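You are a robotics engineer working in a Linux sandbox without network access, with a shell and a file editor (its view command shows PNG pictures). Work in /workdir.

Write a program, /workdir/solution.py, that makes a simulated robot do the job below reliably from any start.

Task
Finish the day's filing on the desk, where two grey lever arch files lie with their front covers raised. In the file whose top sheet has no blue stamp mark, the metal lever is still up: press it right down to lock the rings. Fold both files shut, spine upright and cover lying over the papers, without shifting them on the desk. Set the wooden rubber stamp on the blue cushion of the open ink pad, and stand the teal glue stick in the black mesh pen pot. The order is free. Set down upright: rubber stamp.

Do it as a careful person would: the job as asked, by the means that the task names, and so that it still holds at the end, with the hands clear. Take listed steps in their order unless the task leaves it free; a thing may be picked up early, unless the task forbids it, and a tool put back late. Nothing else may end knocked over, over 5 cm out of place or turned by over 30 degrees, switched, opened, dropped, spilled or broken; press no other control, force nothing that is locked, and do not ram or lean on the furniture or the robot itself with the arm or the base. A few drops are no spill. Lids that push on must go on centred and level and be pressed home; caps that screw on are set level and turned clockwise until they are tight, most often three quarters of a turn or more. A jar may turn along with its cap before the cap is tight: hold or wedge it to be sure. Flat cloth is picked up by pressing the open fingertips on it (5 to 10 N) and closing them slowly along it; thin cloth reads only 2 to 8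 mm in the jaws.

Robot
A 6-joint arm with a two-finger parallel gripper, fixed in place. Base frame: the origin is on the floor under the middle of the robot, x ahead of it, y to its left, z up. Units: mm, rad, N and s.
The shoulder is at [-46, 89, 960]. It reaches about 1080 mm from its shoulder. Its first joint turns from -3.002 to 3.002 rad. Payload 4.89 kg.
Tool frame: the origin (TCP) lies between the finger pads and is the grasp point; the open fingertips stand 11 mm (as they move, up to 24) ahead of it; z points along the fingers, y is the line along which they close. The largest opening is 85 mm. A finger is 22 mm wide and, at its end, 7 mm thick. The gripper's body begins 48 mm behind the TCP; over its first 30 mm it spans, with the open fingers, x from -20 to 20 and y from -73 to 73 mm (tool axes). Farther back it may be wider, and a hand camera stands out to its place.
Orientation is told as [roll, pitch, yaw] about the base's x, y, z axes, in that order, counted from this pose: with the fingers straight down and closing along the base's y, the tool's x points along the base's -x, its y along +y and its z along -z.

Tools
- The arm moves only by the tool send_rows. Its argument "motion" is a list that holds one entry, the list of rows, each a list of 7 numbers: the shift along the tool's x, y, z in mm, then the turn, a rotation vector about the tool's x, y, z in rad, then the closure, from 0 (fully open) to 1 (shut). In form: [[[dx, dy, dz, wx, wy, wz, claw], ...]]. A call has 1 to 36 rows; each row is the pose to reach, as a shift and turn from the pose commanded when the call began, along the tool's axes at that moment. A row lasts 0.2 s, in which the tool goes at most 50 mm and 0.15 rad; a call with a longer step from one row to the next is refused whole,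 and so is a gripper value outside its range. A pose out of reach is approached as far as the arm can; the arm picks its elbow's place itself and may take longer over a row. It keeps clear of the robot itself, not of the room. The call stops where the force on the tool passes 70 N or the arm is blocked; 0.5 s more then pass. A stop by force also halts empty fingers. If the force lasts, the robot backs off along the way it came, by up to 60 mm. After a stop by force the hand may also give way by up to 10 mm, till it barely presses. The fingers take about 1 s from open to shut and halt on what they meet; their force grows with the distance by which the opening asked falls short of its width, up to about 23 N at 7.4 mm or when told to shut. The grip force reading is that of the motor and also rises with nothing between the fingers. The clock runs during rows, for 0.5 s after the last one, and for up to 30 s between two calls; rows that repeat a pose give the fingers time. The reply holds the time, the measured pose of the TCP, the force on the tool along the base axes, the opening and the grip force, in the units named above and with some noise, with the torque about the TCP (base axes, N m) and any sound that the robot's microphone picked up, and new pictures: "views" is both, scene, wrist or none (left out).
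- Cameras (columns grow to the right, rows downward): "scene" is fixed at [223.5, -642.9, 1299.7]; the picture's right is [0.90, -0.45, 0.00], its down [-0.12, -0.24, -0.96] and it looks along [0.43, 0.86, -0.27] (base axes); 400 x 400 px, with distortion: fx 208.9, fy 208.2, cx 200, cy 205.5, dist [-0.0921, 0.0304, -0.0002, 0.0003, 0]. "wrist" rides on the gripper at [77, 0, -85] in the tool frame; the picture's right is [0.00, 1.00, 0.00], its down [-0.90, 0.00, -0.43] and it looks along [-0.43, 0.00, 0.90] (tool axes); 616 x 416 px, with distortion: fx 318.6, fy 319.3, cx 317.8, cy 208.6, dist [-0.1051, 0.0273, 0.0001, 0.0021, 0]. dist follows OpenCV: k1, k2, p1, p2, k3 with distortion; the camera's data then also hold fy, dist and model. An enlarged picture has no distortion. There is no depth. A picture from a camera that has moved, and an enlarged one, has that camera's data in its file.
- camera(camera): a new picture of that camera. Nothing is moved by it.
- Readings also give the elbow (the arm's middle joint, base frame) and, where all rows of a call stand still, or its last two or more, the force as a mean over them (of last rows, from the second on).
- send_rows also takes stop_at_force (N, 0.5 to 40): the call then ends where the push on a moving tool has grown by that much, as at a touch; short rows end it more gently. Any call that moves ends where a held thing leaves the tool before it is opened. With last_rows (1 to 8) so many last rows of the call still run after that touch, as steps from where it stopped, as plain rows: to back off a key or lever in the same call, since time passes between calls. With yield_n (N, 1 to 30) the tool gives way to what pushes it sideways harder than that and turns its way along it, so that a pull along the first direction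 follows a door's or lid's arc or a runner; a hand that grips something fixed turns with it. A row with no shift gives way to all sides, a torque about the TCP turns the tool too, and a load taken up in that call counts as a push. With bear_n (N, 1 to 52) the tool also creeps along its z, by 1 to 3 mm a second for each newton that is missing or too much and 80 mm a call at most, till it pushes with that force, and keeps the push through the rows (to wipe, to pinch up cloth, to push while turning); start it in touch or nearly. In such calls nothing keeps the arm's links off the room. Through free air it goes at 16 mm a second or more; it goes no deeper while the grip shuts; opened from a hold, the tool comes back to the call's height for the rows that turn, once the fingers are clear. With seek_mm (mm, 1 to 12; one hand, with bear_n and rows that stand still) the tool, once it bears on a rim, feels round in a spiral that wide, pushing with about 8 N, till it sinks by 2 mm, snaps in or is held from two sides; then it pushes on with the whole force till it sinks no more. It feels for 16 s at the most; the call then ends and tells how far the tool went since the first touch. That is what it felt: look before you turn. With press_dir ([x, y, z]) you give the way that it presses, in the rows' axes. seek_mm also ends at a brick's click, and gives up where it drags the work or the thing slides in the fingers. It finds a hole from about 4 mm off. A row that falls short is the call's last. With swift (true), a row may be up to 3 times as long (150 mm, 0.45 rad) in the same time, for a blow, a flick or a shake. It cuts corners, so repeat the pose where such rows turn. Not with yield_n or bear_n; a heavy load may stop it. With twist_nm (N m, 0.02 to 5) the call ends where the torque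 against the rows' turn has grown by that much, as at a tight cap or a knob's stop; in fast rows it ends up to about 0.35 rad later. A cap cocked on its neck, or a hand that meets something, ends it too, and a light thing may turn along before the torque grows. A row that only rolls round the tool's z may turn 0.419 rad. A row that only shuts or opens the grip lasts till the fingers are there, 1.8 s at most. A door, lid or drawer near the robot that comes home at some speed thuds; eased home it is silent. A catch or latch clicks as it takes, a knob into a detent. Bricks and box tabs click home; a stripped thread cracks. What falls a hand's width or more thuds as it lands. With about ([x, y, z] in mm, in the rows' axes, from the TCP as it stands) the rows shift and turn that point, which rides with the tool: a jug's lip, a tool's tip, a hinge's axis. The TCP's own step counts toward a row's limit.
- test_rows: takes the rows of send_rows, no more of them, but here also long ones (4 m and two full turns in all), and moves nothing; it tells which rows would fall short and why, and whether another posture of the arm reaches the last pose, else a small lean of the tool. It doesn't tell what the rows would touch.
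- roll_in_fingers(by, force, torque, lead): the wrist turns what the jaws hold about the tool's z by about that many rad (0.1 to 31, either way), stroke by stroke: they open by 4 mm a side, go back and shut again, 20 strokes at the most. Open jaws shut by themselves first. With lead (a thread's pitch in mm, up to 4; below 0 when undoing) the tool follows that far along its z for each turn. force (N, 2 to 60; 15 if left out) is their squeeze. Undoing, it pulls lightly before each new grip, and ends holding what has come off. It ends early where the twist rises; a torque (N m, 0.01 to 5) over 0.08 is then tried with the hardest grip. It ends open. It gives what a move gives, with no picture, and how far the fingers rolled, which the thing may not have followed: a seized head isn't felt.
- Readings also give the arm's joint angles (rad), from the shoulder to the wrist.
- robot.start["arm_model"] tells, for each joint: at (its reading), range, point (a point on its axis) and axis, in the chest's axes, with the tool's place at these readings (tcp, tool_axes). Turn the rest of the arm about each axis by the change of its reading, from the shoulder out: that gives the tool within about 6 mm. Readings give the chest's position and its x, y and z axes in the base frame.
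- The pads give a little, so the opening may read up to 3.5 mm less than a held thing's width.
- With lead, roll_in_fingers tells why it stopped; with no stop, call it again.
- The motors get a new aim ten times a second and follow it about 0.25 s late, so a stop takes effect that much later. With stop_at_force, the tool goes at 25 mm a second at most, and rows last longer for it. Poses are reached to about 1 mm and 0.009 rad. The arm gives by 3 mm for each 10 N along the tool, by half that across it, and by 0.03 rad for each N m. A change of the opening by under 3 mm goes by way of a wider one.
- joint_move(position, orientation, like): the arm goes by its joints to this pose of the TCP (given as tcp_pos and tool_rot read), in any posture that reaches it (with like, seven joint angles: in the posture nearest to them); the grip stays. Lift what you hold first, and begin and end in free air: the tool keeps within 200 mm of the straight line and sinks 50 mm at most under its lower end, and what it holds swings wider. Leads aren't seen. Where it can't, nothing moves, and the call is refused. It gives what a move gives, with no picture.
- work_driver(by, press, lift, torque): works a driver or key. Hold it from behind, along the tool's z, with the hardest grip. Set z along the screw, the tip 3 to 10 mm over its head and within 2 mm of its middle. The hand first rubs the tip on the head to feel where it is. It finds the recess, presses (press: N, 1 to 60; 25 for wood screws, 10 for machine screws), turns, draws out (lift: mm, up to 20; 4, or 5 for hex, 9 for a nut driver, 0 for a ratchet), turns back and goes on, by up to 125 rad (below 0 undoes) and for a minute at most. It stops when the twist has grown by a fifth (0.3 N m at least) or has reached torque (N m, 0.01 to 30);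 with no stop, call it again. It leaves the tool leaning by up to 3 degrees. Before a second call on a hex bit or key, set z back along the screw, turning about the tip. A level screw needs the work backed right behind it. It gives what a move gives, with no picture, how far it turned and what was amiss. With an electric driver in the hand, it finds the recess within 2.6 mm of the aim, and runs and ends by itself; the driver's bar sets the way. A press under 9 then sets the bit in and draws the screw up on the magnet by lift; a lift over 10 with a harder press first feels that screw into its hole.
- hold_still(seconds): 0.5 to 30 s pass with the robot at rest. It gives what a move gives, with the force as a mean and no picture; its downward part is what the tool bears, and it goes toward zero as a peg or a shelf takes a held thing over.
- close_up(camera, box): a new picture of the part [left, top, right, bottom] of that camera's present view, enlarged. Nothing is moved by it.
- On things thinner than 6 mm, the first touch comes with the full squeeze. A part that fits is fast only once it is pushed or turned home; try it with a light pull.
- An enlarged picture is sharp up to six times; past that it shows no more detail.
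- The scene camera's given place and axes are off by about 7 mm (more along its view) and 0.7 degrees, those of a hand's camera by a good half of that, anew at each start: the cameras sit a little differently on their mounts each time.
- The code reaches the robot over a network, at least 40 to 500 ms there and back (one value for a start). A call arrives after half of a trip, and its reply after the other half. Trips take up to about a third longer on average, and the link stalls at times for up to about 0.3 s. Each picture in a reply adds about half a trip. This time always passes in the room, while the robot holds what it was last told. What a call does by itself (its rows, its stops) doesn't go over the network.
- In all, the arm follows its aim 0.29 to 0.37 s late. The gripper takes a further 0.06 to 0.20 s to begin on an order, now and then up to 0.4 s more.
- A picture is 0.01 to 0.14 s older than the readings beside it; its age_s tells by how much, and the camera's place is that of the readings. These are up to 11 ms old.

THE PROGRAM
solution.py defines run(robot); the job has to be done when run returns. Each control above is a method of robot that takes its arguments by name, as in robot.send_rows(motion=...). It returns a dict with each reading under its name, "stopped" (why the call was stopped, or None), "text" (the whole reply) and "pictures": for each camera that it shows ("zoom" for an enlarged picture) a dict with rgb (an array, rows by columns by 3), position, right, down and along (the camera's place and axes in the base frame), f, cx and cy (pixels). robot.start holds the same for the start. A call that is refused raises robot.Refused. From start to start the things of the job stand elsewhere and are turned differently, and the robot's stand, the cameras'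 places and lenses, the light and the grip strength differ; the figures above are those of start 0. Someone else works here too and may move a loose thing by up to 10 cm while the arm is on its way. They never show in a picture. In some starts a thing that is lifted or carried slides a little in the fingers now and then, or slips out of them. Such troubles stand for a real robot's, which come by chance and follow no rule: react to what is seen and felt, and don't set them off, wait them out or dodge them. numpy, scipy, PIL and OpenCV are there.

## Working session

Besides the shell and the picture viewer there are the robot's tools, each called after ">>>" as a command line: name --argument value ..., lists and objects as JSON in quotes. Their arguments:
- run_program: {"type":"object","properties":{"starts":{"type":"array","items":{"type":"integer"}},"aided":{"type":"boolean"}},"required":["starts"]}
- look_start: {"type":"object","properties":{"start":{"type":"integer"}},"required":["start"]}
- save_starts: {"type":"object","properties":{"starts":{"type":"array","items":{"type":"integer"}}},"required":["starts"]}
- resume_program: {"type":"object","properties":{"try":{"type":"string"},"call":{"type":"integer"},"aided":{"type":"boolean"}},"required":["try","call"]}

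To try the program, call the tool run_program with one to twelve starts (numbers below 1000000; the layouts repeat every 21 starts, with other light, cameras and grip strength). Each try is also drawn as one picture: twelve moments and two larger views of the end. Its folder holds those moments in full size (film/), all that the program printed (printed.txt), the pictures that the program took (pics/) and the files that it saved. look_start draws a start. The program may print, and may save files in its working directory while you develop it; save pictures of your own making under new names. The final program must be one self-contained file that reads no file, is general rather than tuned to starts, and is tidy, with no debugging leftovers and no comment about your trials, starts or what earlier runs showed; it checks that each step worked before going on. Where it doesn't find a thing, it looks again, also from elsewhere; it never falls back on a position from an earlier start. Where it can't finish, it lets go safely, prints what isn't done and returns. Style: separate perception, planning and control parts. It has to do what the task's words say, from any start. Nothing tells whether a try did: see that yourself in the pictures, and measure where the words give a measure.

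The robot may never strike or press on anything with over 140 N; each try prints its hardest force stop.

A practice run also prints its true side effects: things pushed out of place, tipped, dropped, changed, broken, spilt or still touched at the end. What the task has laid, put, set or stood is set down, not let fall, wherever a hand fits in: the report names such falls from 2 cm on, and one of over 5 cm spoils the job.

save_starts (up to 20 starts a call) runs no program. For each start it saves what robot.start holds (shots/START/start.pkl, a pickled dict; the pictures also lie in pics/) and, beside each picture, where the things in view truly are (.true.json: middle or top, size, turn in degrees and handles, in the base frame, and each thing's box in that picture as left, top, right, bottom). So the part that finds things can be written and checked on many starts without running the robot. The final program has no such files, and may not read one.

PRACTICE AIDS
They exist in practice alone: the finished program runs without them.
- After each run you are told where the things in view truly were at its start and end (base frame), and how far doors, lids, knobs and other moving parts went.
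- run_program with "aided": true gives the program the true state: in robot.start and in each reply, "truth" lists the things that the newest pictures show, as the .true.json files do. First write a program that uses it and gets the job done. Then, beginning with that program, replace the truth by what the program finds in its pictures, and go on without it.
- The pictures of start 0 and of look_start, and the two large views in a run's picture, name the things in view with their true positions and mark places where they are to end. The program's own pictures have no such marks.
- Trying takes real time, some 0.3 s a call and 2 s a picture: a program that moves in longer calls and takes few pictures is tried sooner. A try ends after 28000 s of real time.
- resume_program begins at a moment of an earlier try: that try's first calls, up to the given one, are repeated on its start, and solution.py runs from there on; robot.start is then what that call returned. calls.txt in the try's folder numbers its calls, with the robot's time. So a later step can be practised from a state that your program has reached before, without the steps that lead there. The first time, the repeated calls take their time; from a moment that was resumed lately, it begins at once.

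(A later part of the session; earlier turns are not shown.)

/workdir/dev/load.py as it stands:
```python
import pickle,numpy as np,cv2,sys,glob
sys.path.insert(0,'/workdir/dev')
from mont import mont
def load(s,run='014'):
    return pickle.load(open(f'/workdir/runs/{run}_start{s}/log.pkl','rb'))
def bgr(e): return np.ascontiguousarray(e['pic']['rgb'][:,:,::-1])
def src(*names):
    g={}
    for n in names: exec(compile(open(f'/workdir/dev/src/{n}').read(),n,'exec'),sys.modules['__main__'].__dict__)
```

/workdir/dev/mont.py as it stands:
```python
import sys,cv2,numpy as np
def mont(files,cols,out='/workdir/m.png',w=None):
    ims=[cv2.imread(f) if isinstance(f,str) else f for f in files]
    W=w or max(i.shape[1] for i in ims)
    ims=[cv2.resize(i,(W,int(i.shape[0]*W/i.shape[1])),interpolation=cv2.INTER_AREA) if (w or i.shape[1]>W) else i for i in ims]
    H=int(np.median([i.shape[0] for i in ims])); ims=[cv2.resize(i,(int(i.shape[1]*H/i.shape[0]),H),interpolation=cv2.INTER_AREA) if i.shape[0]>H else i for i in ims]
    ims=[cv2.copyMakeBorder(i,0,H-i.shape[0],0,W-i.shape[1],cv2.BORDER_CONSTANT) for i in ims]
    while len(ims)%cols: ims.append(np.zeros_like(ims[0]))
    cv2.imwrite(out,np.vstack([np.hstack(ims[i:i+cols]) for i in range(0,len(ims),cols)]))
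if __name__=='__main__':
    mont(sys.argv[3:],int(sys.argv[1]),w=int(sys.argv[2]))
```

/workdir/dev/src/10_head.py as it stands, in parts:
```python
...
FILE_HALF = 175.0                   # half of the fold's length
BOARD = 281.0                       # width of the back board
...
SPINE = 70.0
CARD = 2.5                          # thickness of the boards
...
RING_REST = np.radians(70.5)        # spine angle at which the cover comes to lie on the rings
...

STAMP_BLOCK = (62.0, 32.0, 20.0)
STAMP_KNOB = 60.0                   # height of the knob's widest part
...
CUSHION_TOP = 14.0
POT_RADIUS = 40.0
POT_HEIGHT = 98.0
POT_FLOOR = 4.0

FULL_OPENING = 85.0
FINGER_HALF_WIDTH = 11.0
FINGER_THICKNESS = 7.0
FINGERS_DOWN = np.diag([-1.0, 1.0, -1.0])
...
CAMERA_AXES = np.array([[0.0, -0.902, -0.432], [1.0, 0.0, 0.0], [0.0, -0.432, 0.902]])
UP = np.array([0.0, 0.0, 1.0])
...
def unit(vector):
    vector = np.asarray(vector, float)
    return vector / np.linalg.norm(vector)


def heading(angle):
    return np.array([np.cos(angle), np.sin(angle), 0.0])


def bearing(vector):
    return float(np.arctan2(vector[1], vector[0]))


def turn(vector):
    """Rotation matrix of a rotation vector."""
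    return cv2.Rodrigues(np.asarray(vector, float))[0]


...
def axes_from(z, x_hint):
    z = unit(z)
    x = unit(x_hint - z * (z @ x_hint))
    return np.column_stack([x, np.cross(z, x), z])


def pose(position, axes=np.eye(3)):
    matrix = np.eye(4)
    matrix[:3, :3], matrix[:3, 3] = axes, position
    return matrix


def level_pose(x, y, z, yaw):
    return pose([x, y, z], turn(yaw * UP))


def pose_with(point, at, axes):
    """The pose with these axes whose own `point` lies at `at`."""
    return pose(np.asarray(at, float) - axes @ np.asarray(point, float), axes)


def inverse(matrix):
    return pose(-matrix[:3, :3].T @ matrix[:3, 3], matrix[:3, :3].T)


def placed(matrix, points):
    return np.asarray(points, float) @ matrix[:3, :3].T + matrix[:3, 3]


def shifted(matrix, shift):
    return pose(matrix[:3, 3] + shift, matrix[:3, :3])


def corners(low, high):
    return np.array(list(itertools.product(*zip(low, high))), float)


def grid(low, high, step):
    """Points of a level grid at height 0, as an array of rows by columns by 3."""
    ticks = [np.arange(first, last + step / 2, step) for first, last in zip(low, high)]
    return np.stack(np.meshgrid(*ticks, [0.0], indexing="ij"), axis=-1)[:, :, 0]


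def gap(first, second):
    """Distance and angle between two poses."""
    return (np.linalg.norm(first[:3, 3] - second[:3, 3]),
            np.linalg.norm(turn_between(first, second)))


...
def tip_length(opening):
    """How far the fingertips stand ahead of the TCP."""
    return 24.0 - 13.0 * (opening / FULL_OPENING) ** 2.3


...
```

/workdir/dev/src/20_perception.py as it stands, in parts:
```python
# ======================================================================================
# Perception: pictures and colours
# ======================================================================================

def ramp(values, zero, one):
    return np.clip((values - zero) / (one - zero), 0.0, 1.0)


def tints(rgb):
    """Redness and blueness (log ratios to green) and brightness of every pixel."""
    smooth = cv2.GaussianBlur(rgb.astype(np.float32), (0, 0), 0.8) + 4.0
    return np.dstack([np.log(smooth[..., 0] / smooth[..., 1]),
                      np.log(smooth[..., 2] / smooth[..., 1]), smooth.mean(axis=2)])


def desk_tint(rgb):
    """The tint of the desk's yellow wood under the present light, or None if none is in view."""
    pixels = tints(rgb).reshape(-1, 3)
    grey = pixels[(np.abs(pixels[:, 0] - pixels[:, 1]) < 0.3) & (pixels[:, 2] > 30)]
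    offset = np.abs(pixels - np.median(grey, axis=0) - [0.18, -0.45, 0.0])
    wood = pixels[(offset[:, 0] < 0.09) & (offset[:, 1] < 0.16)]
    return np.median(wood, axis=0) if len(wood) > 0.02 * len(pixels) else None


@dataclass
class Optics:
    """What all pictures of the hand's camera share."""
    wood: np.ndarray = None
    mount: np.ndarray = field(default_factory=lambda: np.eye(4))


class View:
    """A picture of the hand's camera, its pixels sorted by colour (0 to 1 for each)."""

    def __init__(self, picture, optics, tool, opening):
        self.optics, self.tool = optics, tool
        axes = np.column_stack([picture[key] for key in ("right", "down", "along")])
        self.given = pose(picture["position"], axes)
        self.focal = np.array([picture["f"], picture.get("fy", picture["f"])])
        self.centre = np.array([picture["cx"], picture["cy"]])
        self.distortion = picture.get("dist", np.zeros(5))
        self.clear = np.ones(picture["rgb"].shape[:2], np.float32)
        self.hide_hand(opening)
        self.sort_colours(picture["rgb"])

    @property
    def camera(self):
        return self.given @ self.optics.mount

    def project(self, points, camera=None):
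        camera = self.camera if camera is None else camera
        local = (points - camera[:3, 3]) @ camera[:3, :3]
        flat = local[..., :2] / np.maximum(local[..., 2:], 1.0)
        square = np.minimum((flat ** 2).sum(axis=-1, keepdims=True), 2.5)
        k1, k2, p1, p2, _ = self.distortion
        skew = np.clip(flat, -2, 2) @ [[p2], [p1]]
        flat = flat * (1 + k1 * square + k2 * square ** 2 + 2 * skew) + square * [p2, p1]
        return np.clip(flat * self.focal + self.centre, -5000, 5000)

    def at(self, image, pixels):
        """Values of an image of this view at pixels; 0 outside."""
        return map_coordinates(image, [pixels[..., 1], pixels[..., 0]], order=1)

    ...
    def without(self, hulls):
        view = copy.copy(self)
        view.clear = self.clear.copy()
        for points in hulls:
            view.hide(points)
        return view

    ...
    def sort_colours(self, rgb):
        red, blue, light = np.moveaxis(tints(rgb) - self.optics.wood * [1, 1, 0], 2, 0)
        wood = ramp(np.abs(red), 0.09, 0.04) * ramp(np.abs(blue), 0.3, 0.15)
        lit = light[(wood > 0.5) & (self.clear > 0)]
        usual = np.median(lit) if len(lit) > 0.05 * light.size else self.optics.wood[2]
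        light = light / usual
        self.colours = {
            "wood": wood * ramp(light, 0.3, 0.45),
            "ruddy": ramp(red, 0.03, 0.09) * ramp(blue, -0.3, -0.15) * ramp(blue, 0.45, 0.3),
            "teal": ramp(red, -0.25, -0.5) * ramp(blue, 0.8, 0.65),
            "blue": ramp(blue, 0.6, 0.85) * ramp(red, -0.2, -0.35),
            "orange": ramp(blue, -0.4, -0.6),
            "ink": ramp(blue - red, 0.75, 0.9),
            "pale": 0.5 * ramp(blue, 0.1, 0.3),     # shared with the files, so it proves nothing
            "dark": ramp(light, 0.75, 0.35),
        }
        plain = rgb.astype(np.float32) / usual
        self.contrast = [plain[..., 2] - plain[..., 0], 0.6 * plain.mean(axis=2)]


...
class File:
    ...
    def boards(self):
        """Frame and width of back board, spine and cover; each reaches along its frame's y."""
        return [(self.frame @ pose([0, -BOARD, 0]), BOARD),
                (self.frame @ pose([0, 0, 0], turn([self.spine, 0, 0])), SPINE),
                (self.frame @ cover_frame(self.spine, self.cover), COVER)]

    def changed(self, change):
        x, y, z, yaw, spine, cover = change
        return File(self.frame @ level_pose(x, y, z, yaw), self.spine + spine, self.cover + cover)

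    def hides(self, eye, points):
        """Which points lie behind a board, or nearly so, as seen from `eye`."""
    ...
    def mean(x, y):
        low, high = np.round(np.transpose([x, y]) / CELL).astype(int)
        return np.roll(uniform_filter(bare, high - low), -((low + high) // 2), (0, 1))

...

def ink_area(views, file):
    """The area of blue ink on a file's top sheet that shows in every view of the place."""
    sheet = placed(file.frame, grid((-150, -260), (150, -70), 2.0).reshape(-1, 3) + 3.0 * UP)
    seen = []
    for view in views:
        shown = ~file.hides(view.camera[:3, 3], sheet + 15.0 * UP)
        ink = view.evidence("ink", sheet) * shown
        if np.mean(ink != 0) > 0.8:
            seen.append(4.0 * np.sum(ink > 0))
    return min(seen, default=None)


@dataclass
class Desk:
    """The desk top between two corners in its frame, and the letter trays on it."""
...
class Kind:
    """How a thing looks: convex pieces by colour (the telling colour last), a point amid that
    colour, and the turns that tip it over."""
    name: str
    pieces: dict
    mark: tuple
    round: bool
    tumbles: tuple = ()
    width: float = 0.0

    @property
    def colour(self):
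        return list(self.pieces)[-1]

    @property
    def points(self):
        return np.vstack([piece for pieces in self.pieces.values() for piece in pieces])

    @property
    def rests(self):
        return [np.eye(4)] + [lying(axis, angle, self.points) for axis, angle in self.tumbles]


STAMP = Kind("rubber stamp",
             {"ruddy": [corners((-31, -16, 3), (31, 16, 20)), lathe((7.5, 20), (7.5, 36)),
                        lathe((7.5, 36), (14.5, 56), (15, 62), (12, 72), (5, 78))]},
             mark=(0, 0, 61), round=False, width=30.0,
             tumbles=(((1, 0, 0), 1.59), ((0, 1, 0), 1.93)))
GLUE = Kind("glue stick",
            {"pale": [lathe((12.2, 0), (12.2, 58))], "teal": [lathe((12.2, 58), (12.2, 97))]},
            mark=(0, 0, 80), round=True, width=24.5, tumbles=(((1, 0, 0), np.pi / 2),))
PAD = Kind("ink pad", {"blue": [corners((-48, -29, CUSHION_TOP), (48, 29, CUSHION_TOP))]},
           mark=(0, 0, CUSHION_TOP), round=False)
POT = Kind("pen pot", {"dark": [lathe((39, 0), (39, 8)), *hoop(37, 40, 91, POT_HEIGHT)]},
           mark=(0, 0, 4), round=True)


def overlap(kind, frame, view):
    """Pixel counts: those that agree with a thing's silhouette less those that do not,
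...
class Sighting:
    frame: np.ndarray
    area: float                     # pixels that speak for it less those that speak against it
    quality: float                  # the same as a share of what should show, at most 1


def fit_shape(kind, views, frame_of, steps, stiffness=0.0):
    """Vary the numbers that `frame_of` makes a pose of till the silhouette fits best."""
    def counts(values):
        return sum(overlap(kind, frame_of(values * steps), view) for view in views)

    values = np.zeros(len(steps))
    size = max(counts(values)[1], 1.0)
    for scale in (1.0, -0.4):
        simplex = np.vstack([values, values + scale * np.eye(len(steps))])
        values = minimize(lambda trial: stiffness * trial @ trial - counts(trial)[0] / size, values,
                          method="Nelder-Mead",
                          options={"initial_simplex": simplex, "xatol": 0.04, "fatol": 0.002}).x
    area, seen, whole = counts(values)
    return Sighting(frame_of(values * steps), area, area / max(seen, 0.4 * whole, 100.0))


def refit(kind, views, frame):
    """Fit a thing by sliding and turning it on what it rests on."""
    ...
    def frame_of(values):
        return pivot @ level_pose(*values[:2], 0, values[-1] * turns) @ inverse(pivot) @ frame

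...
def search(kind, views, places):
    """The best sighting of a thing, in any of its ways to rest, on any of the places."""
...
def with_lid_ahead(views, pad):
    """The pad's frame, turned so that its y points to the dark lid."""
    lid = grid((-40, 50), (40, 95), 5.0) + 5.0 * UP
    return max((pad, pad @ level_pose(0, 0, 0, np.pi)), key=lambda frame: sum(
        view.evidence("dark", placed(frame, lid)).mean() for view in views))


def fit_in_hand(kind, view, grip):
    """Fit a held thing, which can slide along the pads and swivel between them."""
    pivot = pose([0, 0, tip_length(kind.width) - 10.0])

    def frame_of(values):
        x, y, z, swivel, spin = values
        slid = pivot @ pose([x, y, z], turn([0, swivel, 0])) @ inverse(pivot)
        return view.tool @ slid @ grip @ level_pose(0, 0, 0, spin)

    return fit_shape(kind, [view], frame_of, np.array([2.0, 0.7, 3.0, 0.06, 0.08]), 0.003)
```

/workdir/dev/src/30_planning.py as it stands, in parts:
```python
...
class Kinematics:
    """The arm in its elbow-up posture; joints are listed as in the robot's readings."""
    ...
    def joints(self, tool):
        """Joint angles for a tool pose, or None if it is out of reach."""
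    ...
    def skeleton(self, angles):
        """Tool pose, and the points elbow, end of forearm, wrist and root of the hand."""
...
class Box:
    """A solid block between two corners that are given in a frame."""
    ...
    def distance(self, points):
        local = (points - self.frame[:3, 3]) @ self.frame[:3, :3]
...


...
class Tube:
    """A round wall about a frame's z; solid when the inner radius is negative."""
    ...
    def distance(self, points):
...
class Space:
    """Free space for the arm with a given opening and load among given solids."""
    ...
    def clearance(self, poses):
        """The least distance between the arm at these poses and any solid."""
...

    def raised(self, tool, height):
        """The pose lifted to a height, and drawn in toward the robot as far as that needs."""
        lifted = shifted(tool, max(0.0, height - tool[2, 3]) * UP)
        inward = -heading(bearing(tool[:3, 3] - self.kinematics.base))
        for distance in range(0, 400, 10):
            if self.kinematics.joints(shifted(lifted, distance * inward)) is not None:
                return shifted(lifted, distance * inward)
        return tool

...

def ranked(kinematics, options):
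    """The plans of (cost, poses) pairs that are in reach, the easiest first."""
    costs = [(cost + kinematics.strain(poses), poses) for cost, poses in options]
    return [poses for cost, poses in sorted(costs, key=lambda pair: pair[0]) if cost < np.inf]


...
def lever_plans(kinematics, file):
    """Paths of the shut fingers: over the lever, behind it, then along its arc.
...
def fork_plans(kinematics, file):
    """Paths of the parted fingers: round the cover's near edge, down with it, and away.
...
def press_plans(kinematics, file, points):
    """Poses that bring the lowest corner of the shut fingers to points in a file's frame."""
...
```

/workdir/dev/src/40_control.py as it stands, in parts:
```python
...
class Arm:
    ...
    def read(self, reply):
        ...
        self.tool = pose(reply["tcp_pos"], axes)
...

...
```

```bash
cd /workdir; python3 - <<'E'
p='/workdir/dev/src/20_perception.py'; s=open(p).read()
s=s.replace('''"ink": ramp(blue - red, 0.75, 0.9),''','''"ink": ramp(blue - red, 0.3, 1.3),''')
a=s.index("def ink_area"); b=s.index("@dataclass\nclass Desk")
s=s[:a]+'''def ink_area(views, file):
    """The area of blue ink on a file's top sheet that shows in every view of the whole sheet."""
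    sheet = placed(file.frame, grid((-150, -260), (150, -70), 2.0).reshape(-1, 3) + 3.0 * UP)
    areas = []
    for view in views:
        pixels = view.project(sheet)
        shown = (view.at(view.clear, pixels) > 0.9) & ~file.hides(view.camera[:3, 3], sheet)
        if shown.mean() > 0.9:
            ink = view.at(view.colours["ink"], pixels[shown])
            areas.append(4.0 * np.sum(ink > np.median(ink) + 0.12))
    return min(areas, default=None)


'''+s[b:]
s=s.replace('''    tumbles: tuple = ()
    width: float = 0.0
''','''    tumbles: tuple = ()
    width: float = 0.0              # of the part that is gripped,
    hold: float = 0.0               # the height of that part,
    depth: float = 0.0              # and how far past it the fingertips reach
''')
s=s.replace("round=False, width=30.0,","round=False, width=30.0, hold=61.0, depth=13.0,")
s=s.replace("round=True, width=24.5, tumbles=(((1, 0, 0), np.pi / 2),))","round=True, width=24.5, hold=88.0, depth=8.0,\n            tumbles=(((1, 0, 0), np.pi / 2),))")
s=s.replace("tip_length(kind.width) - 10.0])","tip_length(kind.width) - kind.depth])")
s=s.replace('''    quality: float                  # the same as a share of what should show, at most 1
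''','''    quality: float                  # the same as a share of what should show, at most 1
    shown: float                    # the share of it that is in view
''')
s=s.replace('''    return Sighting(frame_of(values * steps), area, area / max(seen, 0.4 * whole, 100.0))''','''    return Sighting(frame_of(values * steps), area, area / max(seen, 100.0), seen / max(whole, 1.0))''')
s+='''

# ======================================================================================
# Perception: what is known of the scene
# ======================================================================================

PAD_BODY = ((-56.0, -37.0, 0.0), (56.0, 110.0, 17.0))
SURE = 0.25


@dataclass
class Scene:
    desk: Desk
    files: list                     # from right to left
    things: dict = field(default_factory=dict)

    def places(self, kind):
        """Points on which a thing of this kind could rest, some 5 mm apart."""
        points = placed(self.desk.frame, grid(self.desk.low, self.desk.high, 5.0).reshape(-1, 3))
        for file in self.files:
            x, y, _ = placed(inverse(file.frame), points).T
            points = points[(np.abs(x) > FILE_HALF) | (y < -BOARD) | (y > file.overhang())]
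        if kind.tumbles and PAD in self.things:
            x, y, _ = placed(inverse(self.things[PAD]), points).T
            points[(np.abs(x) < PAD_BODY[1][0]) & (np.abs(y) < -PAD_BODY[0][1]), 2] += CUSHION_TOP
        if kind is GLUE and POT in self.things:
            inside = np.linalg.norm(points - self.things[POT][:3, 3], axis=1) < POT_RADIUS
            points[inside, 2] += POT_FLOOR
        return points

    def cleared(self, kind, views):
        """The views without what could be mistaken for this kind of thing."""
        if kind is not POT or PAD not in self.things:
            return views
        return [view.without([placed(self.things[PAD], corners(*PAD_BODY))]) for view in views]

    def find(self, kind, views, near=None):
        """Search the desk, or the part of it near a point; tells whether the thing was found."""
        places = self.places(kind)
        if near is not None:
            places = places[np.linalg.norm((places - near)[:, :2], axis=1) < 170.0]
        sighting = search(kind, self.cleared(kind, views), places)
        if sighting.quality < SURE or sighting.shown * len(views) < 0.5:
            return False
        self.things[kind] = with_lid_ahead(views, sighting.frame) if kind is PAD else sighting.frame
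        return True

    def confirm(self, kind, view):
        """Whether a thing still is where it was; None if the view does not show that place."""
        views = self.cleared(kind, [view])
        _, seen, whole = overlap(kind, self.things[kind], views[0])
        if seen < max(0.25 * whole, 150.0):
            return None
        sighting = refit(kind, views, self.things[kind])
        if sighting.quality < SURE or gap(sighting.frame, self.things[kind])[0] > 12.0:
            return False
        if sighting.shown > 0.5:
            self.things[kind] = sighting.frame
        return True

    def is_home(self, kind):
        """Whether the stamp stands on the cushion, or the glue stick in the pot."""
        x, y, z = placed(inverse(self.things[HOMES[kind]]), self.things[kind][:3, 3])
        if self.things[kind][2, 2] < 0.9:
            return False
        if kind is STAMP:
            return abs(x) < 18.0 and abs(y) < 13.0 and z > CUSHION_TOP / 2
        return np.hypot(x, y) < POT_RADIUS - 3.0
'''
s=s.replace('''           mark=(0, 0, 4), round=True)
''','''           mark=(0, 0, 4), round=True)
HOMES = {STAMP: PAD, GLUE: POT}
''')
s=s.replace('''    def changed(self, change):''','''    @property
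    def raised(self):
        return self.spine < RING_REST / 2

    def overhang(self):
        """How far the spine reaches out from the back board."""
        return SPINE * max(np.cos(self.spine), 0.0)

    def changed(self, change):''')
open(p,'w').write(s)

p='/workdir/dev/src/30_planning.py'; s=open(p).read()
s=s.replace('''    def raised(self, tool, height):''','''    def admitted(self, plans, margin):
        return (plan for plan in plans if self.clearance(plan) > margin)

    def raised(self, tool, height):''')
s=s.replace('''def ranked(kinematics''','''def room_solids(desk):
    """The desk, the walls at its right and back, and the letter trays."""
    (front, right), (back, left) = desk.low, desk.high
    return [Box(desk.frame, (front, right, -100), (back, left, 0)),
            Box(desk.frame, (-2000, right - 500, -800), (2000, right, 2000)),
            Box(desk.frame, (back, -2000, -800), (back + 500, 2000, 2000)),
            *(Box(desk.frame, (*low, 0), (*high, TRAY_HEIGHT)) for low, high in desk.trays)]


def file_solids(file):
    if not file.raised:
        return [Box(file.frame, (-FILE_HALF, -BOARD, 0), (FILE_HALF, 0, 0.7 * SPINE)),
                Box(file.frame, (-FILE_HALF, -BOARD * (0.5 if file.spine > 1.5 else 1.0), 0),
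                    (FILE_HALF, file.overhang(), SPINE + CARD))]
    return [Box(file.frame, (-90, -70, 0), (60, 0, 115)), *board_solids(file)]


def board_solids(file):
    return [Box(frame, (-FILE_HALF, 0, -CARD), (FILE_HALF, width, CARD))
            for frame, width in file.boards()]


def thing_solid(kind, frame):
    if kind is POT:
        return Tube(frame, POT_RADIUS - 3.0, POT_RADIUS, POT_HEIGHT)
    if kind is PAD:
        return Box(frame, *PAD_BODY)
    return Box(frame, kind.points.min(axis=0), kind.points.max(axis=0))


def scene_solids(scene, but=()):
    """All that is in the way; while small things are missing, a slab stands for them."""
    solids = room_solids(scene.desk)
    solids += [solid for file in scene.files if all(file is not one for one in but)
               for solid in file_solids(file)]
    solids += [thing_solid(kind, frame) for kind, frame in scene.things.items()
               if all(kind is not one for one in but)]
    if len(scene.things) < 4:
        right, left = (placed(inverse(scene.desk.frame), file.frame[:3, 3])[1]
                       for file in scene.files)
        solids.append(Box(scene.desk.frame, (scene.desk.low[0], right + SPINE, 0),
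                          (scene.desk.high[0], left - BOARD, POT_HEIGHT + 5)))
    return solids


def load_spheres(kind, grip):
    """Spheres that fill a held thing, in the tool frame."""
    spheres = [(0, 0, z, kind.width / 2) for z in np.arange(kind.width / 2, kind.hold, 12.0)]
    if kind is STAMP:
        spheres += [(x, y, 10, 10) for x in (-23, 0, 23) for y in (-8, 8)]
    spheres = np.array(spheres, float)
    return np.column_stack([placed(grip, spheres[:, :3]), spheres[:, 3]])


def ranked(kinematics''')
s+='''

LIFT = 60.0


def opening_for(kind):
    return kind.width + 26.0


def grips(kind):
    """Ways to hold a thing across its axis: a cost, and the thing's pose in the tool frame."""
    options = []
    for tilt, spin, side in itertools.product((0.0, 0.2, 0.35, 0.5, 0.65, 0.79, 0.92, np.pi / 2),
                                              np.arange(24) * np.pi / 12, (1, -1)):
        z = np.sin(tilt) * heading(spin) - np.cos(tilt) * UP
        axes = axes_from(z, -side * (np.cos(tilt) * heading(spin) + np.sin(tilt) * UP))
        for depth in (kind.depth, 6.5, 3.5) if tilt > 0.7 else (kind.depth,):
            tool = pose_with([0, 0, tip_length(kind.width) - depth], kind.hold * UP, axes)
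            options.append((0.08 * (kind.depth - depth), inverse(tool)))
    return options


class GraspPlanner:
    """Chooses how to hold a thing so that the hand fits where it is and where it goes."""

    def __init__(self, kinematics, scene, kind):
        self.kinematics, self.kind = kinematics, kind
        solids = scene_solids(scene, but=[kind])
        self.spaces = {name: Space(kinematics, solids, opening) for name, opening in (
            ("open", opening_for(kind)), ("shut", kind.width), ("release", kind.width + RELEASE))}
        self.efforts = {}

    def effort(self, tool, states):
        """How awkward it is to lower the hand to a pose; inf where that cannot be done."""
        key = (states, np.round(tool[:3] * [1, 1, 1, 0.01] + 0.001, 2).tobytes())
        if key not in self.efforts:
            self.efforts[key] = self.judge(tool, states)
        return self.efforts[key]

    def judge(self, tool, states):
        tilt = np.arccos(np.clip(-tool[2, 2], -1, 1))
        if tilt > 1.0 or abs(tool[2, 1]) > 0.1:
            return np.inf
        path = [tool, shifted(tool, (POT_HEIGHT + 15 if "release" in states else LIFT) * UP)]
        strain = self.kinematics.strain(path)
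        if strain == np.inf:
            return np.inf
        room = min(self.spaces[state].clearance(path) for state in states)
        if room < 1.0:
            return np.inf
        flat_view = max(0.0, np.arccos(-tool[2, :3] @ CAMERA_AXES[:, 2]) - 0.7)
        return (strain + tilt + flat_view + 0.08 * abs(self.kinematics.joints(tool)[6])
                + 0.06 * max(0.0, 15.0 - room))

    def placings(self, grip, goals):
        """(cost, tool pose) pairs that bring the thing to one of the (cost, pose) goals."""
        release = inverse(grip)
        options = [(cost + self.effort(goal @ release, ("release",)), goal @ release)
                   for cost, goal in goals]
        return sorted((option for option in options if option[0] < np.inf), key=lambda one: one[0])

    def pickings(self, frame, goals):
        """Tool poses that pick the thing up for one of the goals, the easiest first."""
        options = []
        for cost, grip in grips(self.kind):
            tool = frame @ inverse(grip)
            cost += self.effort(tool, ("open", "shut"))
            if cost < np.inf:
                roll = self.kinematics.joints(tool)[6]
                cost += min((effort + 0.08 * abs(self.kinematics.joints(end)[6] - roll)
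                             for effort, end in self.placings(grip, goals)[:6]), default=np.inf)
                options.append((cost, tool))
        return [tool for cost, tool in sorted(options, key=lambda one: one[0]) if cost < np.inf]


def home_goals(scene, kind):
    """(cost, pose) pairs for the stamp along the cushion, or the glue stick amid the pot."""
    home = scene.things[HOMES[kind]]
    if kind is STAMP:
        return [(3 * abs(askew), home @ level_pose(0, 0, CUSHION_TOP, flip + askew))
                for flip in (0, np.pi) for askew in (0, np.pi / 12, -np.pi / 12)]
    return [(0.0, home @ level_pose(0, 0, POT_FLOOR, yaw)) for yaw in np.arange(24) * np.pi / 12]


def parking_goals(kinematics, scene, kind, near):
    """Goals on free desk in easy reach: first upright ones, then lying with the foot nearest."""
    places = scene.places(PAD)[::7]
    solids = scene_solids(scene, but=[kind])[1:]
    free = np.min([solid.distance(places + 10.0 * UP) for solid in solids], axis=0)
    free = np.minimum(free, placed(inverse(scene.desk.frame), places)[:, 0] - scene.desk.low[0])
    reach = np.linalg.norm((places - kinematics.base)[:, :2], axis=1)
    spot = places[np.argmax(5 * np.minimum(free, 90.0) - np.maximum(reach, 700.0)
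                            - 0.3 * np.linalg.norm(places - near, axis=1))]
    outward = unit((spot - kinematics.base) * [1, 1, 0])
    upright, flat = [], []
    for rest, yaw in itertools.product(kind.rests, np.arange(24) * np.pi / 12):
        goal = level_pose(*spot, yaw) @ shifted(rest, placed(rest, kind.hold / 2 * UP) * [-1, -1, 0])
        if goal[2, 2] > 0.9:
            upright.append((0.0, goal))
        elif goal[:3, 2] @ outward > 0.4:
            flat.append((1 - goal[:3, 2] @ outward, goal))
    return upright, flat
'''
open(p,'w').write(s)
p='/workdir/dev/src/10_head.py'; s=open(p).read()
a=s.index("STAMP_BLOCK"); b=s.index("CUSHION_TOP")
s=s[:a]+s[b:]
s=s.replace("POT_FLOOR = 4.0\n","POT_FLOOR = 4.0\nTRAY_HEIGHT = 330.0\n").replace("FULL_OPENING = 85.0\n","FULL_OPENING = 85.0\nRELEASE = 9.0                       # how much wider than a thing the fingers open to let it go\n")
open(p,'w').write(s)
E
cat > dev/t4.py <<'E'
import sys,time,json; sys.path.insert(0,'/workdir/dev')
from load import *
src('10_head.py','20_perception.py','30_planning.py')
np.set_printoptions(precision=2,suppress=True,linewidth=200)
def truth_scene(s):
    t={}
    for f in glob.glob(f'/workdir/shots/{s}/pics/*.true.json'):
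        d=json.load(open(f)); d=d if isinstance(d,list) else d.get('things',d)
        for x in d: t[x['name']+('_top' if 'top' in x else '')]=x
    return t
if __name__=='__main__':
  for s in range(20):
    st=pickle.load(open(f'/workdir/shots/{s}/start.pkl','rb')); K=Kinematics(st); t=truth_scene(s)
    try:
        an=bearing(t['bill file spine']['axis']); D=level_pose(0,0,750,an)
        files=[File(pose(t[n+' file spine']['pivot'],turn(an*UP))) for n in ('voucher','bill')]
        u,v,_=placed(inverse(D),files[0].frame[:3,3]); vb=placed(inverse(D),files[1].frame[:3,3])[1]
        sc=Scene(Desk(D,np.array([u-155,v-400]),np.array([u+680,v+800]),[(np.array([u+310,v+440]),np.array([u+690,v+800]))]),files)
        for k,n in ((PAD,'ink pad_top'),(POT,'pen pot'),(STAMP,'rubber stamp'),(GLUE,'glue stick')):
            c=t[n].get('centre',t[n].get('top')); sc.things[k]=level_pose(c[0],c[1],750,np.radians(t[n]['yaw']))
    except KeyError as e: print(s,'missing',e); continue
    out=f'{s}'
    for i,f in enumerate(files):
        sp=lambda o:Space(K,scene_solids(sc,but=[f]),o)
        if i==0:
            L=list(Space(K,scene_solids(sc,but=[f])+board_solids(f)[2:],0).admitted(lever_plans(K,f.frame),8)); out+=f' lever {len(L)} z{L[0][0][:3,2]@D[:3,:3]}' if L else ' NOLEVER'
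        L=list(sp(40).admitted(fork_plans(K,f.frame),8)); out+=f' fork {len(L)}'
        L=list(sp(0).admitted(press_plans(K,f.frame,[(0,14,120),(0,14,60),(0,-130,40)]),5)); out+=f' press {len(L)}'
        f.spine,f.cover=1.62,1.745
    for k in (STAMP,GLUE):
        t0=time.time(); G=GraspPlanner(K,sc,k); goals=home_goals(sc,k); P=G.pickings(sc.things[k],goals)
        if not P: out+=f' NO {k.name}'; continue
        c,E=G.placings(inverse(P[0])@sc.things[k],goals)[0]
        out+=f' | {k.name[:4]} n{len(P)} tilt {np.arccos(-P[0][2,2]):.2f} cam{P[0][2,0]:.1f} q7 {K.joints(P[0])[6]:.1f}>{K.joints(E)[6]:.1f} q4 {K.joints(P[0])[3]:.2f}>{K.joints(shifted(E,113*UP))[3]:.2f} room {G.spaces["open"].clearance(P[:1]):.0f}>{G.spaces["release"].clearance([E]):.1f} {time.time()-t0:.1f}s'
        sc.things[k]=E@inverse(P[0])@sc.things[k]
    print(out)
E
python3 dev/t4.py
```

```text
0 NOLEVER fork 20 press 14 fork 20 press 15 | rubb n490 tilt 0.00 cam0.0 q7 -0.6>0.7 q4 1.70>1.22 room 45>46.0 1.0s | glue n255 tilt 0.35 cam-0.3 q7 -0.2>-0.2 q4 1.37>0.34 room 32>5.4 0.7s
1 lever 4 z[ 0.41  0.31 -0.86] fork 20 press 15 fork 20 press 12 | rubb n479 tilt 0.00 cam0.0 q7 0.3>-0.0 q4 1.68>0.56 room 52>46.0 0.9s | glue n259 tilt 0.79 cam0.7 q7 0.8>2.6 q4 1.37>0.36 room 78>3.7 0.8s
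2 lever 4 z[ 0.41  0.31 -0.86] fork 20 press 15 fork 20 press 15 | rubb n325 tilt 0.00 cam0.0 q7 -0.4>0.7 q4 1.74>1.03 room 16>46.0 0.9s | glue n299 tilt 0.65 cam0.6 q7 0.1>2.6 q4 1.25>0.45 room 66>4.2 0.9s
3 lever 5 z[ 0.28  0.33 -0.9 ] fork 20 press 15 fork 20 press 12 | rubb n295 tilt 0.00 cam0.0 q7 -0.8>0.2 q4 1.71>0.68 room 16>46.0 0.9s | glue n359 tilt 0.50 cam-0.5 q7 -0.0>-0.2 q4 2.01>0.56 room 80>5.0 0.9s
4 lever 4 z[ 0.41  0.31 -0.86] fork 20 press 15 fork 20 press 14 | rubb n491 tilt 0.00 cam0.0 q7 0.1>-0.0 q4 1.75>1.03 room 44>46.0 1.0s | glue n365 tilt 0.50 cam-0.5 q7 -0.0>-0.0 q4 2.07>0.60 room 54>5.0 0.9s
5 NOLEVER fork 20 press 15 fork 20 press 15 | rubb n183 tilt 0.50 cam0.5 q7 1.9>2.6 q4 2.02>0.61 room 49>43.4 0.8s | glue n483 tilt 0.00 cam0.0 q7 0.0>0.1 q4 1.67>1.13 room 48>5.6 1.1s
6 NOLEVER fork 20 press 15 fork 20 press 15 | rubb n361 tilt 0.00 cam0.0 q7 -0.0>1.3 q4 1.73>1.16 room 23>36.0 1.0s | glue n430 tilt 0.35 cam-0.3 q7 -0.1>-0.0 q4 1.86>0.71 room 48>5.4 0.9s
7 lever 8 z[ 0.28  0.33 -0.9 ] fork 20 press 15 fork 20 press 12 | rubb n493 tilt 0.00 cam0.0 q7 -0.1>0.2 q4 1.61>1.16 room 48>46.0 1.0s | glue n334 tilt 0.35 cam-0.3 q7 -0.1>-0.1 q4 1.72>0.40 room 38>5.4 0.9s
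8 lever 5 z[ 0.28  0.33 -0.9 ] fork 20 press 15 fork 20 press 15 | rubb n452 tilt 0.00 cam0.0 q7 0.0>0.2 q4 1.75>0.84 room 52>46.0 1.0s | glue n284 tilt 0.35 cam-0.3 q7 0.0>-0.2 q4 1.49>0.33 room 32>5.4 0.7s
9 lever 4 z[ 0.41  0.31 -0.86] fork 18 press 15 fork 20 press 15 | rubb n253 tilt 0.35 cam0.3 q7 0.5>2.3 q4 1.57>0.57 room 22>43.9 0.8s | glue n482 tilt 0.00 cam0.0 q7 -0.0>0.1 q4 1.97>1.28 room 83>5.6 1.1s
10 lever 5 z[ 0.28  0.33 -0.9 ] fork 20 press 15 fork 20 press 15 | rubb n349 tilt 0.00 cam0.0 q7 -0.0>0.1 q4 1.81>1.13 room 28>40.3 1.0s | glue n459 tilt 0.00 cam0.0 q7 0.2>0.1 q4 1.61>1.04 room 63>5.6 1.1s
11 lever 4 z[ 0.41  0.31 -0.86] fork 20 press 15 fork 20 press 14 | rubb n462 tilt 0.00 cam0.0 q7 -0.1>0.6 q4 1.64>0.90 room 52>46.0 1.0s | glue n206 tilt 0.65 cam0.6 q7 1.7>2.7 q4 1.25>0.68 room 66>4.2 0.6s
12 NOLEVER fork 12 press 15 fork 20 press 15 | rubb n192 tilt 0.35 cam0.3 q7 -0.6>2.6 q4 1.70>0.56 room 25>43.9 0.7s | glue n464 tilt 0.00 cam0.0 q7 0.0>0.0 q4 1.95>1.93 room 60>5.6 1.1s
13 lever 12 z[ 0.28  0.33 -0.9 ] fork 20 press 15 fork 20 press 12 | rubb n398 tilt 0.00 cam0.0 q7 -0.1>1.3 q4 1.56>1.09 room 52>46.0 0.9s | glue n353 tilt 0.00 cam0.0 q7 0.1>0.1 q4 1.19>0.72 room 20>5.6 0.9s
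14 lever 4 z[ 0.41  0.31 -0.86] fork 20 press 15 fork 20 press 12 | rubb n473 tilt 0.00 cam0.0 q7 -0.0>0.7 q4 1.75>0.59 room 52>46.0 0.9s | glue n395 tilt 0.35 cam-0.3 q7 0.1>-0.0 q4 1.86>0.54 room 75>5.4 0.9s
15 NOLEVER fork 20 press 15 fork 20 press 15 | rubb n212 tilt 0.50 cam0.5 q7 1.3>2.7 q4 1.67>0.63 room 49>43.4 0.7s | glue n485 tilt 0.00 cam0.0 q7 -0.0>0.1 q4 1.63>0.99 room 35>5.6 0.9s
16 NOLEVER fork 12 press 15 fork 20 press 15 | rubb n459 tilt 0.00 cam0.0 q7 -0.2>-0.0 q4 1.96>1.50 room 52>46.0 0.9s | glue n473 tilt 0.00 cam0.0 q7 -0.0>-0.1 q4 2.12>0.64 room 83>5.6 0.9s
17 NOLEVER fork 20 press 15 fork 20 press 15 | rubb n462 tilt 0.00 cam0.0 q7 -0.0>0.7 q4 1.77>1.03 room 39>46.0 0.9s | glue n455 tilt 0.20 cam-0.2 q7 -0.1>-0.0 q4 1.98>0.56 room 82>5.5 0.9s
18 lever 4 z[ 0.41  0.31 -0.86] fork 18 press 15 fork 20 press 15 | rubb n290 tilt 0.35 cam-0.3 q7 0.6>-0.0 q4 1.99>0.46 room 50>40.0 0.7s | glue n478 tilt 0.00 cam0.0 q7 0.1>0.0 q4 1.73>1.08 room 62>5.6 1.0s
19 lever 5 z[ 0.28  0.33 -0.9 ] fork 20 press 15 fork 20 press 12 | rubb n380 tilt 0.00 cam0.0 q7 -1.0>0.1 q4 1.75>0.94 room 33>46.0 0.8s | glue n362 tilt 0.65 cam0.6 q7 1.0>2.6 q4 1.65>0.62 room 79>4.2 0.8s
```

```bash
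cd /workdir; cat > dev/t5.py <<'E'
from t4 import *
import __main__
for s in (0,5,6,12,16,1):
    st=pickle.load(open(f'/workdir/shots/{s}/start.pkl','rb')); K=Kinematics(st); t=truth_scene(s)
    an=bearing(t['bill file spine']['axis']); f=File(pose(t['voucher file spine']['pivot'],turn(an*UP)))
    L=lever_plans(K,f.frame); print(s,len(L))
    for p in L[:3]:
        sp=Space(K,board_solids(f)[2:],0)
        print('  ',p[0][:3,2]@f.frame[:3,:3],np.round([sp.clearance([q]) for q in p[::3]]),K.joints(p[-1]),placed(inverse(f.frame),K.skeleton(K.joints(p[-1]))[1])[1:].round().tolist())
E
cd dev; sed -i "s/^src('10/if 'Kinematics' not in sys.modules['__main__'].__dict__: src('10/" t4.py; python3 t5.py
```

```text
0 36
   [ 0.29  0.21 -0.93] [ 22.  15.   4. -16. -34.] [-0.14  0.96  0.    1.07  2.03  1.21 -2.53] [[-308.0, -105.0, 280.0], [-201.0, -24.0, 280.0], [-141.0, -105.0, 280.0]]
   [ 0.41  0.31 -0.86] [40. 11.  2. -4. -6.] [-0.2   0.97  0.    1.09  2.03  1.03 -2.64] [[-341.0, -124.0, 264.0], [-230.0, -49.0, 264.0], [-174.0, -133.0, 260.0]]
   [ 0.29  0.1  -0.95] [  3.  -4.  -2. -19. -32.] [-0.12  0.92  0.    1.17  2.2   1.28 -2.48] [[-309.0, -78.0, 274.0], [-204.0, 4.0, 274.0], [-142.0, -74.0, 285.0]]
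5 36
   [ 0.28  0.33 -0.9 ] [42. 30. 16.  3. -6.] [-1.55  0.74  0.    1.53  2.23  1.13 -2.39] [[-303.0, -165.0, 274.0], [-211.0, -68.0, 274.0], [-138.0, -137.0, 271.0]]
   [ 0.29  0.21 -0.93] [ 22.  15.   1. -13. -22.] [-1.52  0.7   0.    1.59  2.38  1.21 -2.32] [[-305.0, -138.0, 272.0], [-215.0, -38.0, 272.0], [-141.0, -105.0, 280.0]]
   [ 0.41  0.31 -0.86] [40. 10.  8.  8. 12.] [-1.58  0.71  0.    1.65  2.44  1.03 -2.42] [[-340.0, -155.0, 252.0], [-244.0, -61.0, 252.0], [-174.0, -133.0, 260.0]]
6 36
   [ 0.28  0.33 -0.9 ] [42. 30. 16.  3. -6.] [-1.55  0.74  0.    1.53  2.23  1.13 -2.39] [[-303.0, -165.0, 274.0], [-211.0, -68.0, 274.0], [-138.0, -137.0, 272.0]]
   [ 0.29  0.21 -0.93] [ 22.  15.   1. -13. -22.] [-1.52  0.7   0.    1.59  2.38  1.21 -2.32] [[-305.0, -138.0, 272.0], [-215.0, -38.0, 272.0], [-141.0, -105.0, 280.0]]
   [ 0.41  0.31 -0.86] [40. 10.  8.  8. 12.] [-1.58  0.71  0.    1.65  2.44  1.03 -2.42] [[-340.0, -155.0, 252.0], [-244.0, -61.0, 252.0], [-174.0, -133.0, 260.0]]
12 36
   [ 0.28  0.33 -0.9 ] [ 42.  30.  16.  -0. -13.] [-0.85  0.52  0.    1.92  2.37  1.13 -2.49] [[-305.0, -150.0, 279.0], [-204.0, -62.0, 279.0], [-138.0, -137.0, 271.0]]
   [ 0.29  0.21 -0.93] [ 22.  15.   2. -15. -28.] [-0.82  0.49  0.    1.98  2.53  1.21 -2.41] [[-307.0, -123.0, 275.0], [-209.0, -32.0, 275.0], [-141.0, -105.0, 280.0]]
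   [ 0.41  0.31 -0.86] [40.  9.  4.  1.  2.] [-0.9   0.51  0.    2.02  2.55  1.03 -2.54] [[-341.0, -138.0, 258.0], [-237.0, -54.0, 258.0], [-174.0, -133.0, 260.0]]
16 36
   [ 0.28  0.33 -0.9 ] [ 42.  30.  16.  -0. -13.] [-0.85  0.52  0.    1.92  2.37  1.13 -2.49] [[-305.0, -150.0, 279.0], [-204.0, -62.0, 279.0], [-138.0, -137.0, 272.0]]
   [ 0.29  0.21 -0.93] [ 22.  15.   2. -15. -28.] [-0.82  0.49  0.    1.99  2.53  1.21 -2.41] [[-307.0, -124.0, 275.0], [-209.0, -32.0, 275.0], [-141.0, -105.0, 280.0]]
   [ 0.41  0.31 -0.86] [40.  9.  4.  1.  2.] [-0.9   0.51  0.    2.03  2.55  1.03 -2.54] [[-341.0, -138.0, 258.0], [-237.0, -54.0, 258.0], [-174.0, -133.0, 260.0]]
1 36
   [ 0.28  0.33 -0.9 ] [42. 31. 19.  9.  4.] [-1.43  0.66  0.    1.7   2.38  1.13 -2.26] [[-299.0, -183.0, 269.0], [-218.0, -76.0, 269.0], [-138.0, -137.0, 271.0]]
   [ 0.29  0.21 -0.93] [ 22.  15.   3.  -8. -13.] [-1.4   0.63  0.    1.75  2.51  1.23 -2.19] [[-299.0, -158.0, 268.0], [-222.0, -48.0, 268.0], [-141.0, -105.0, 280.0]]
   [ 0.41  0.31 -0.86] [40. 13. 14. 18. 24.] [-1.46  0.64  0.    1.81  2.6   1.04 -2.28] [[-335.0, -175.0, 245.0], [-251.0, -70.0, 245.0], [-174.0, -133.0, 260.0]]
```

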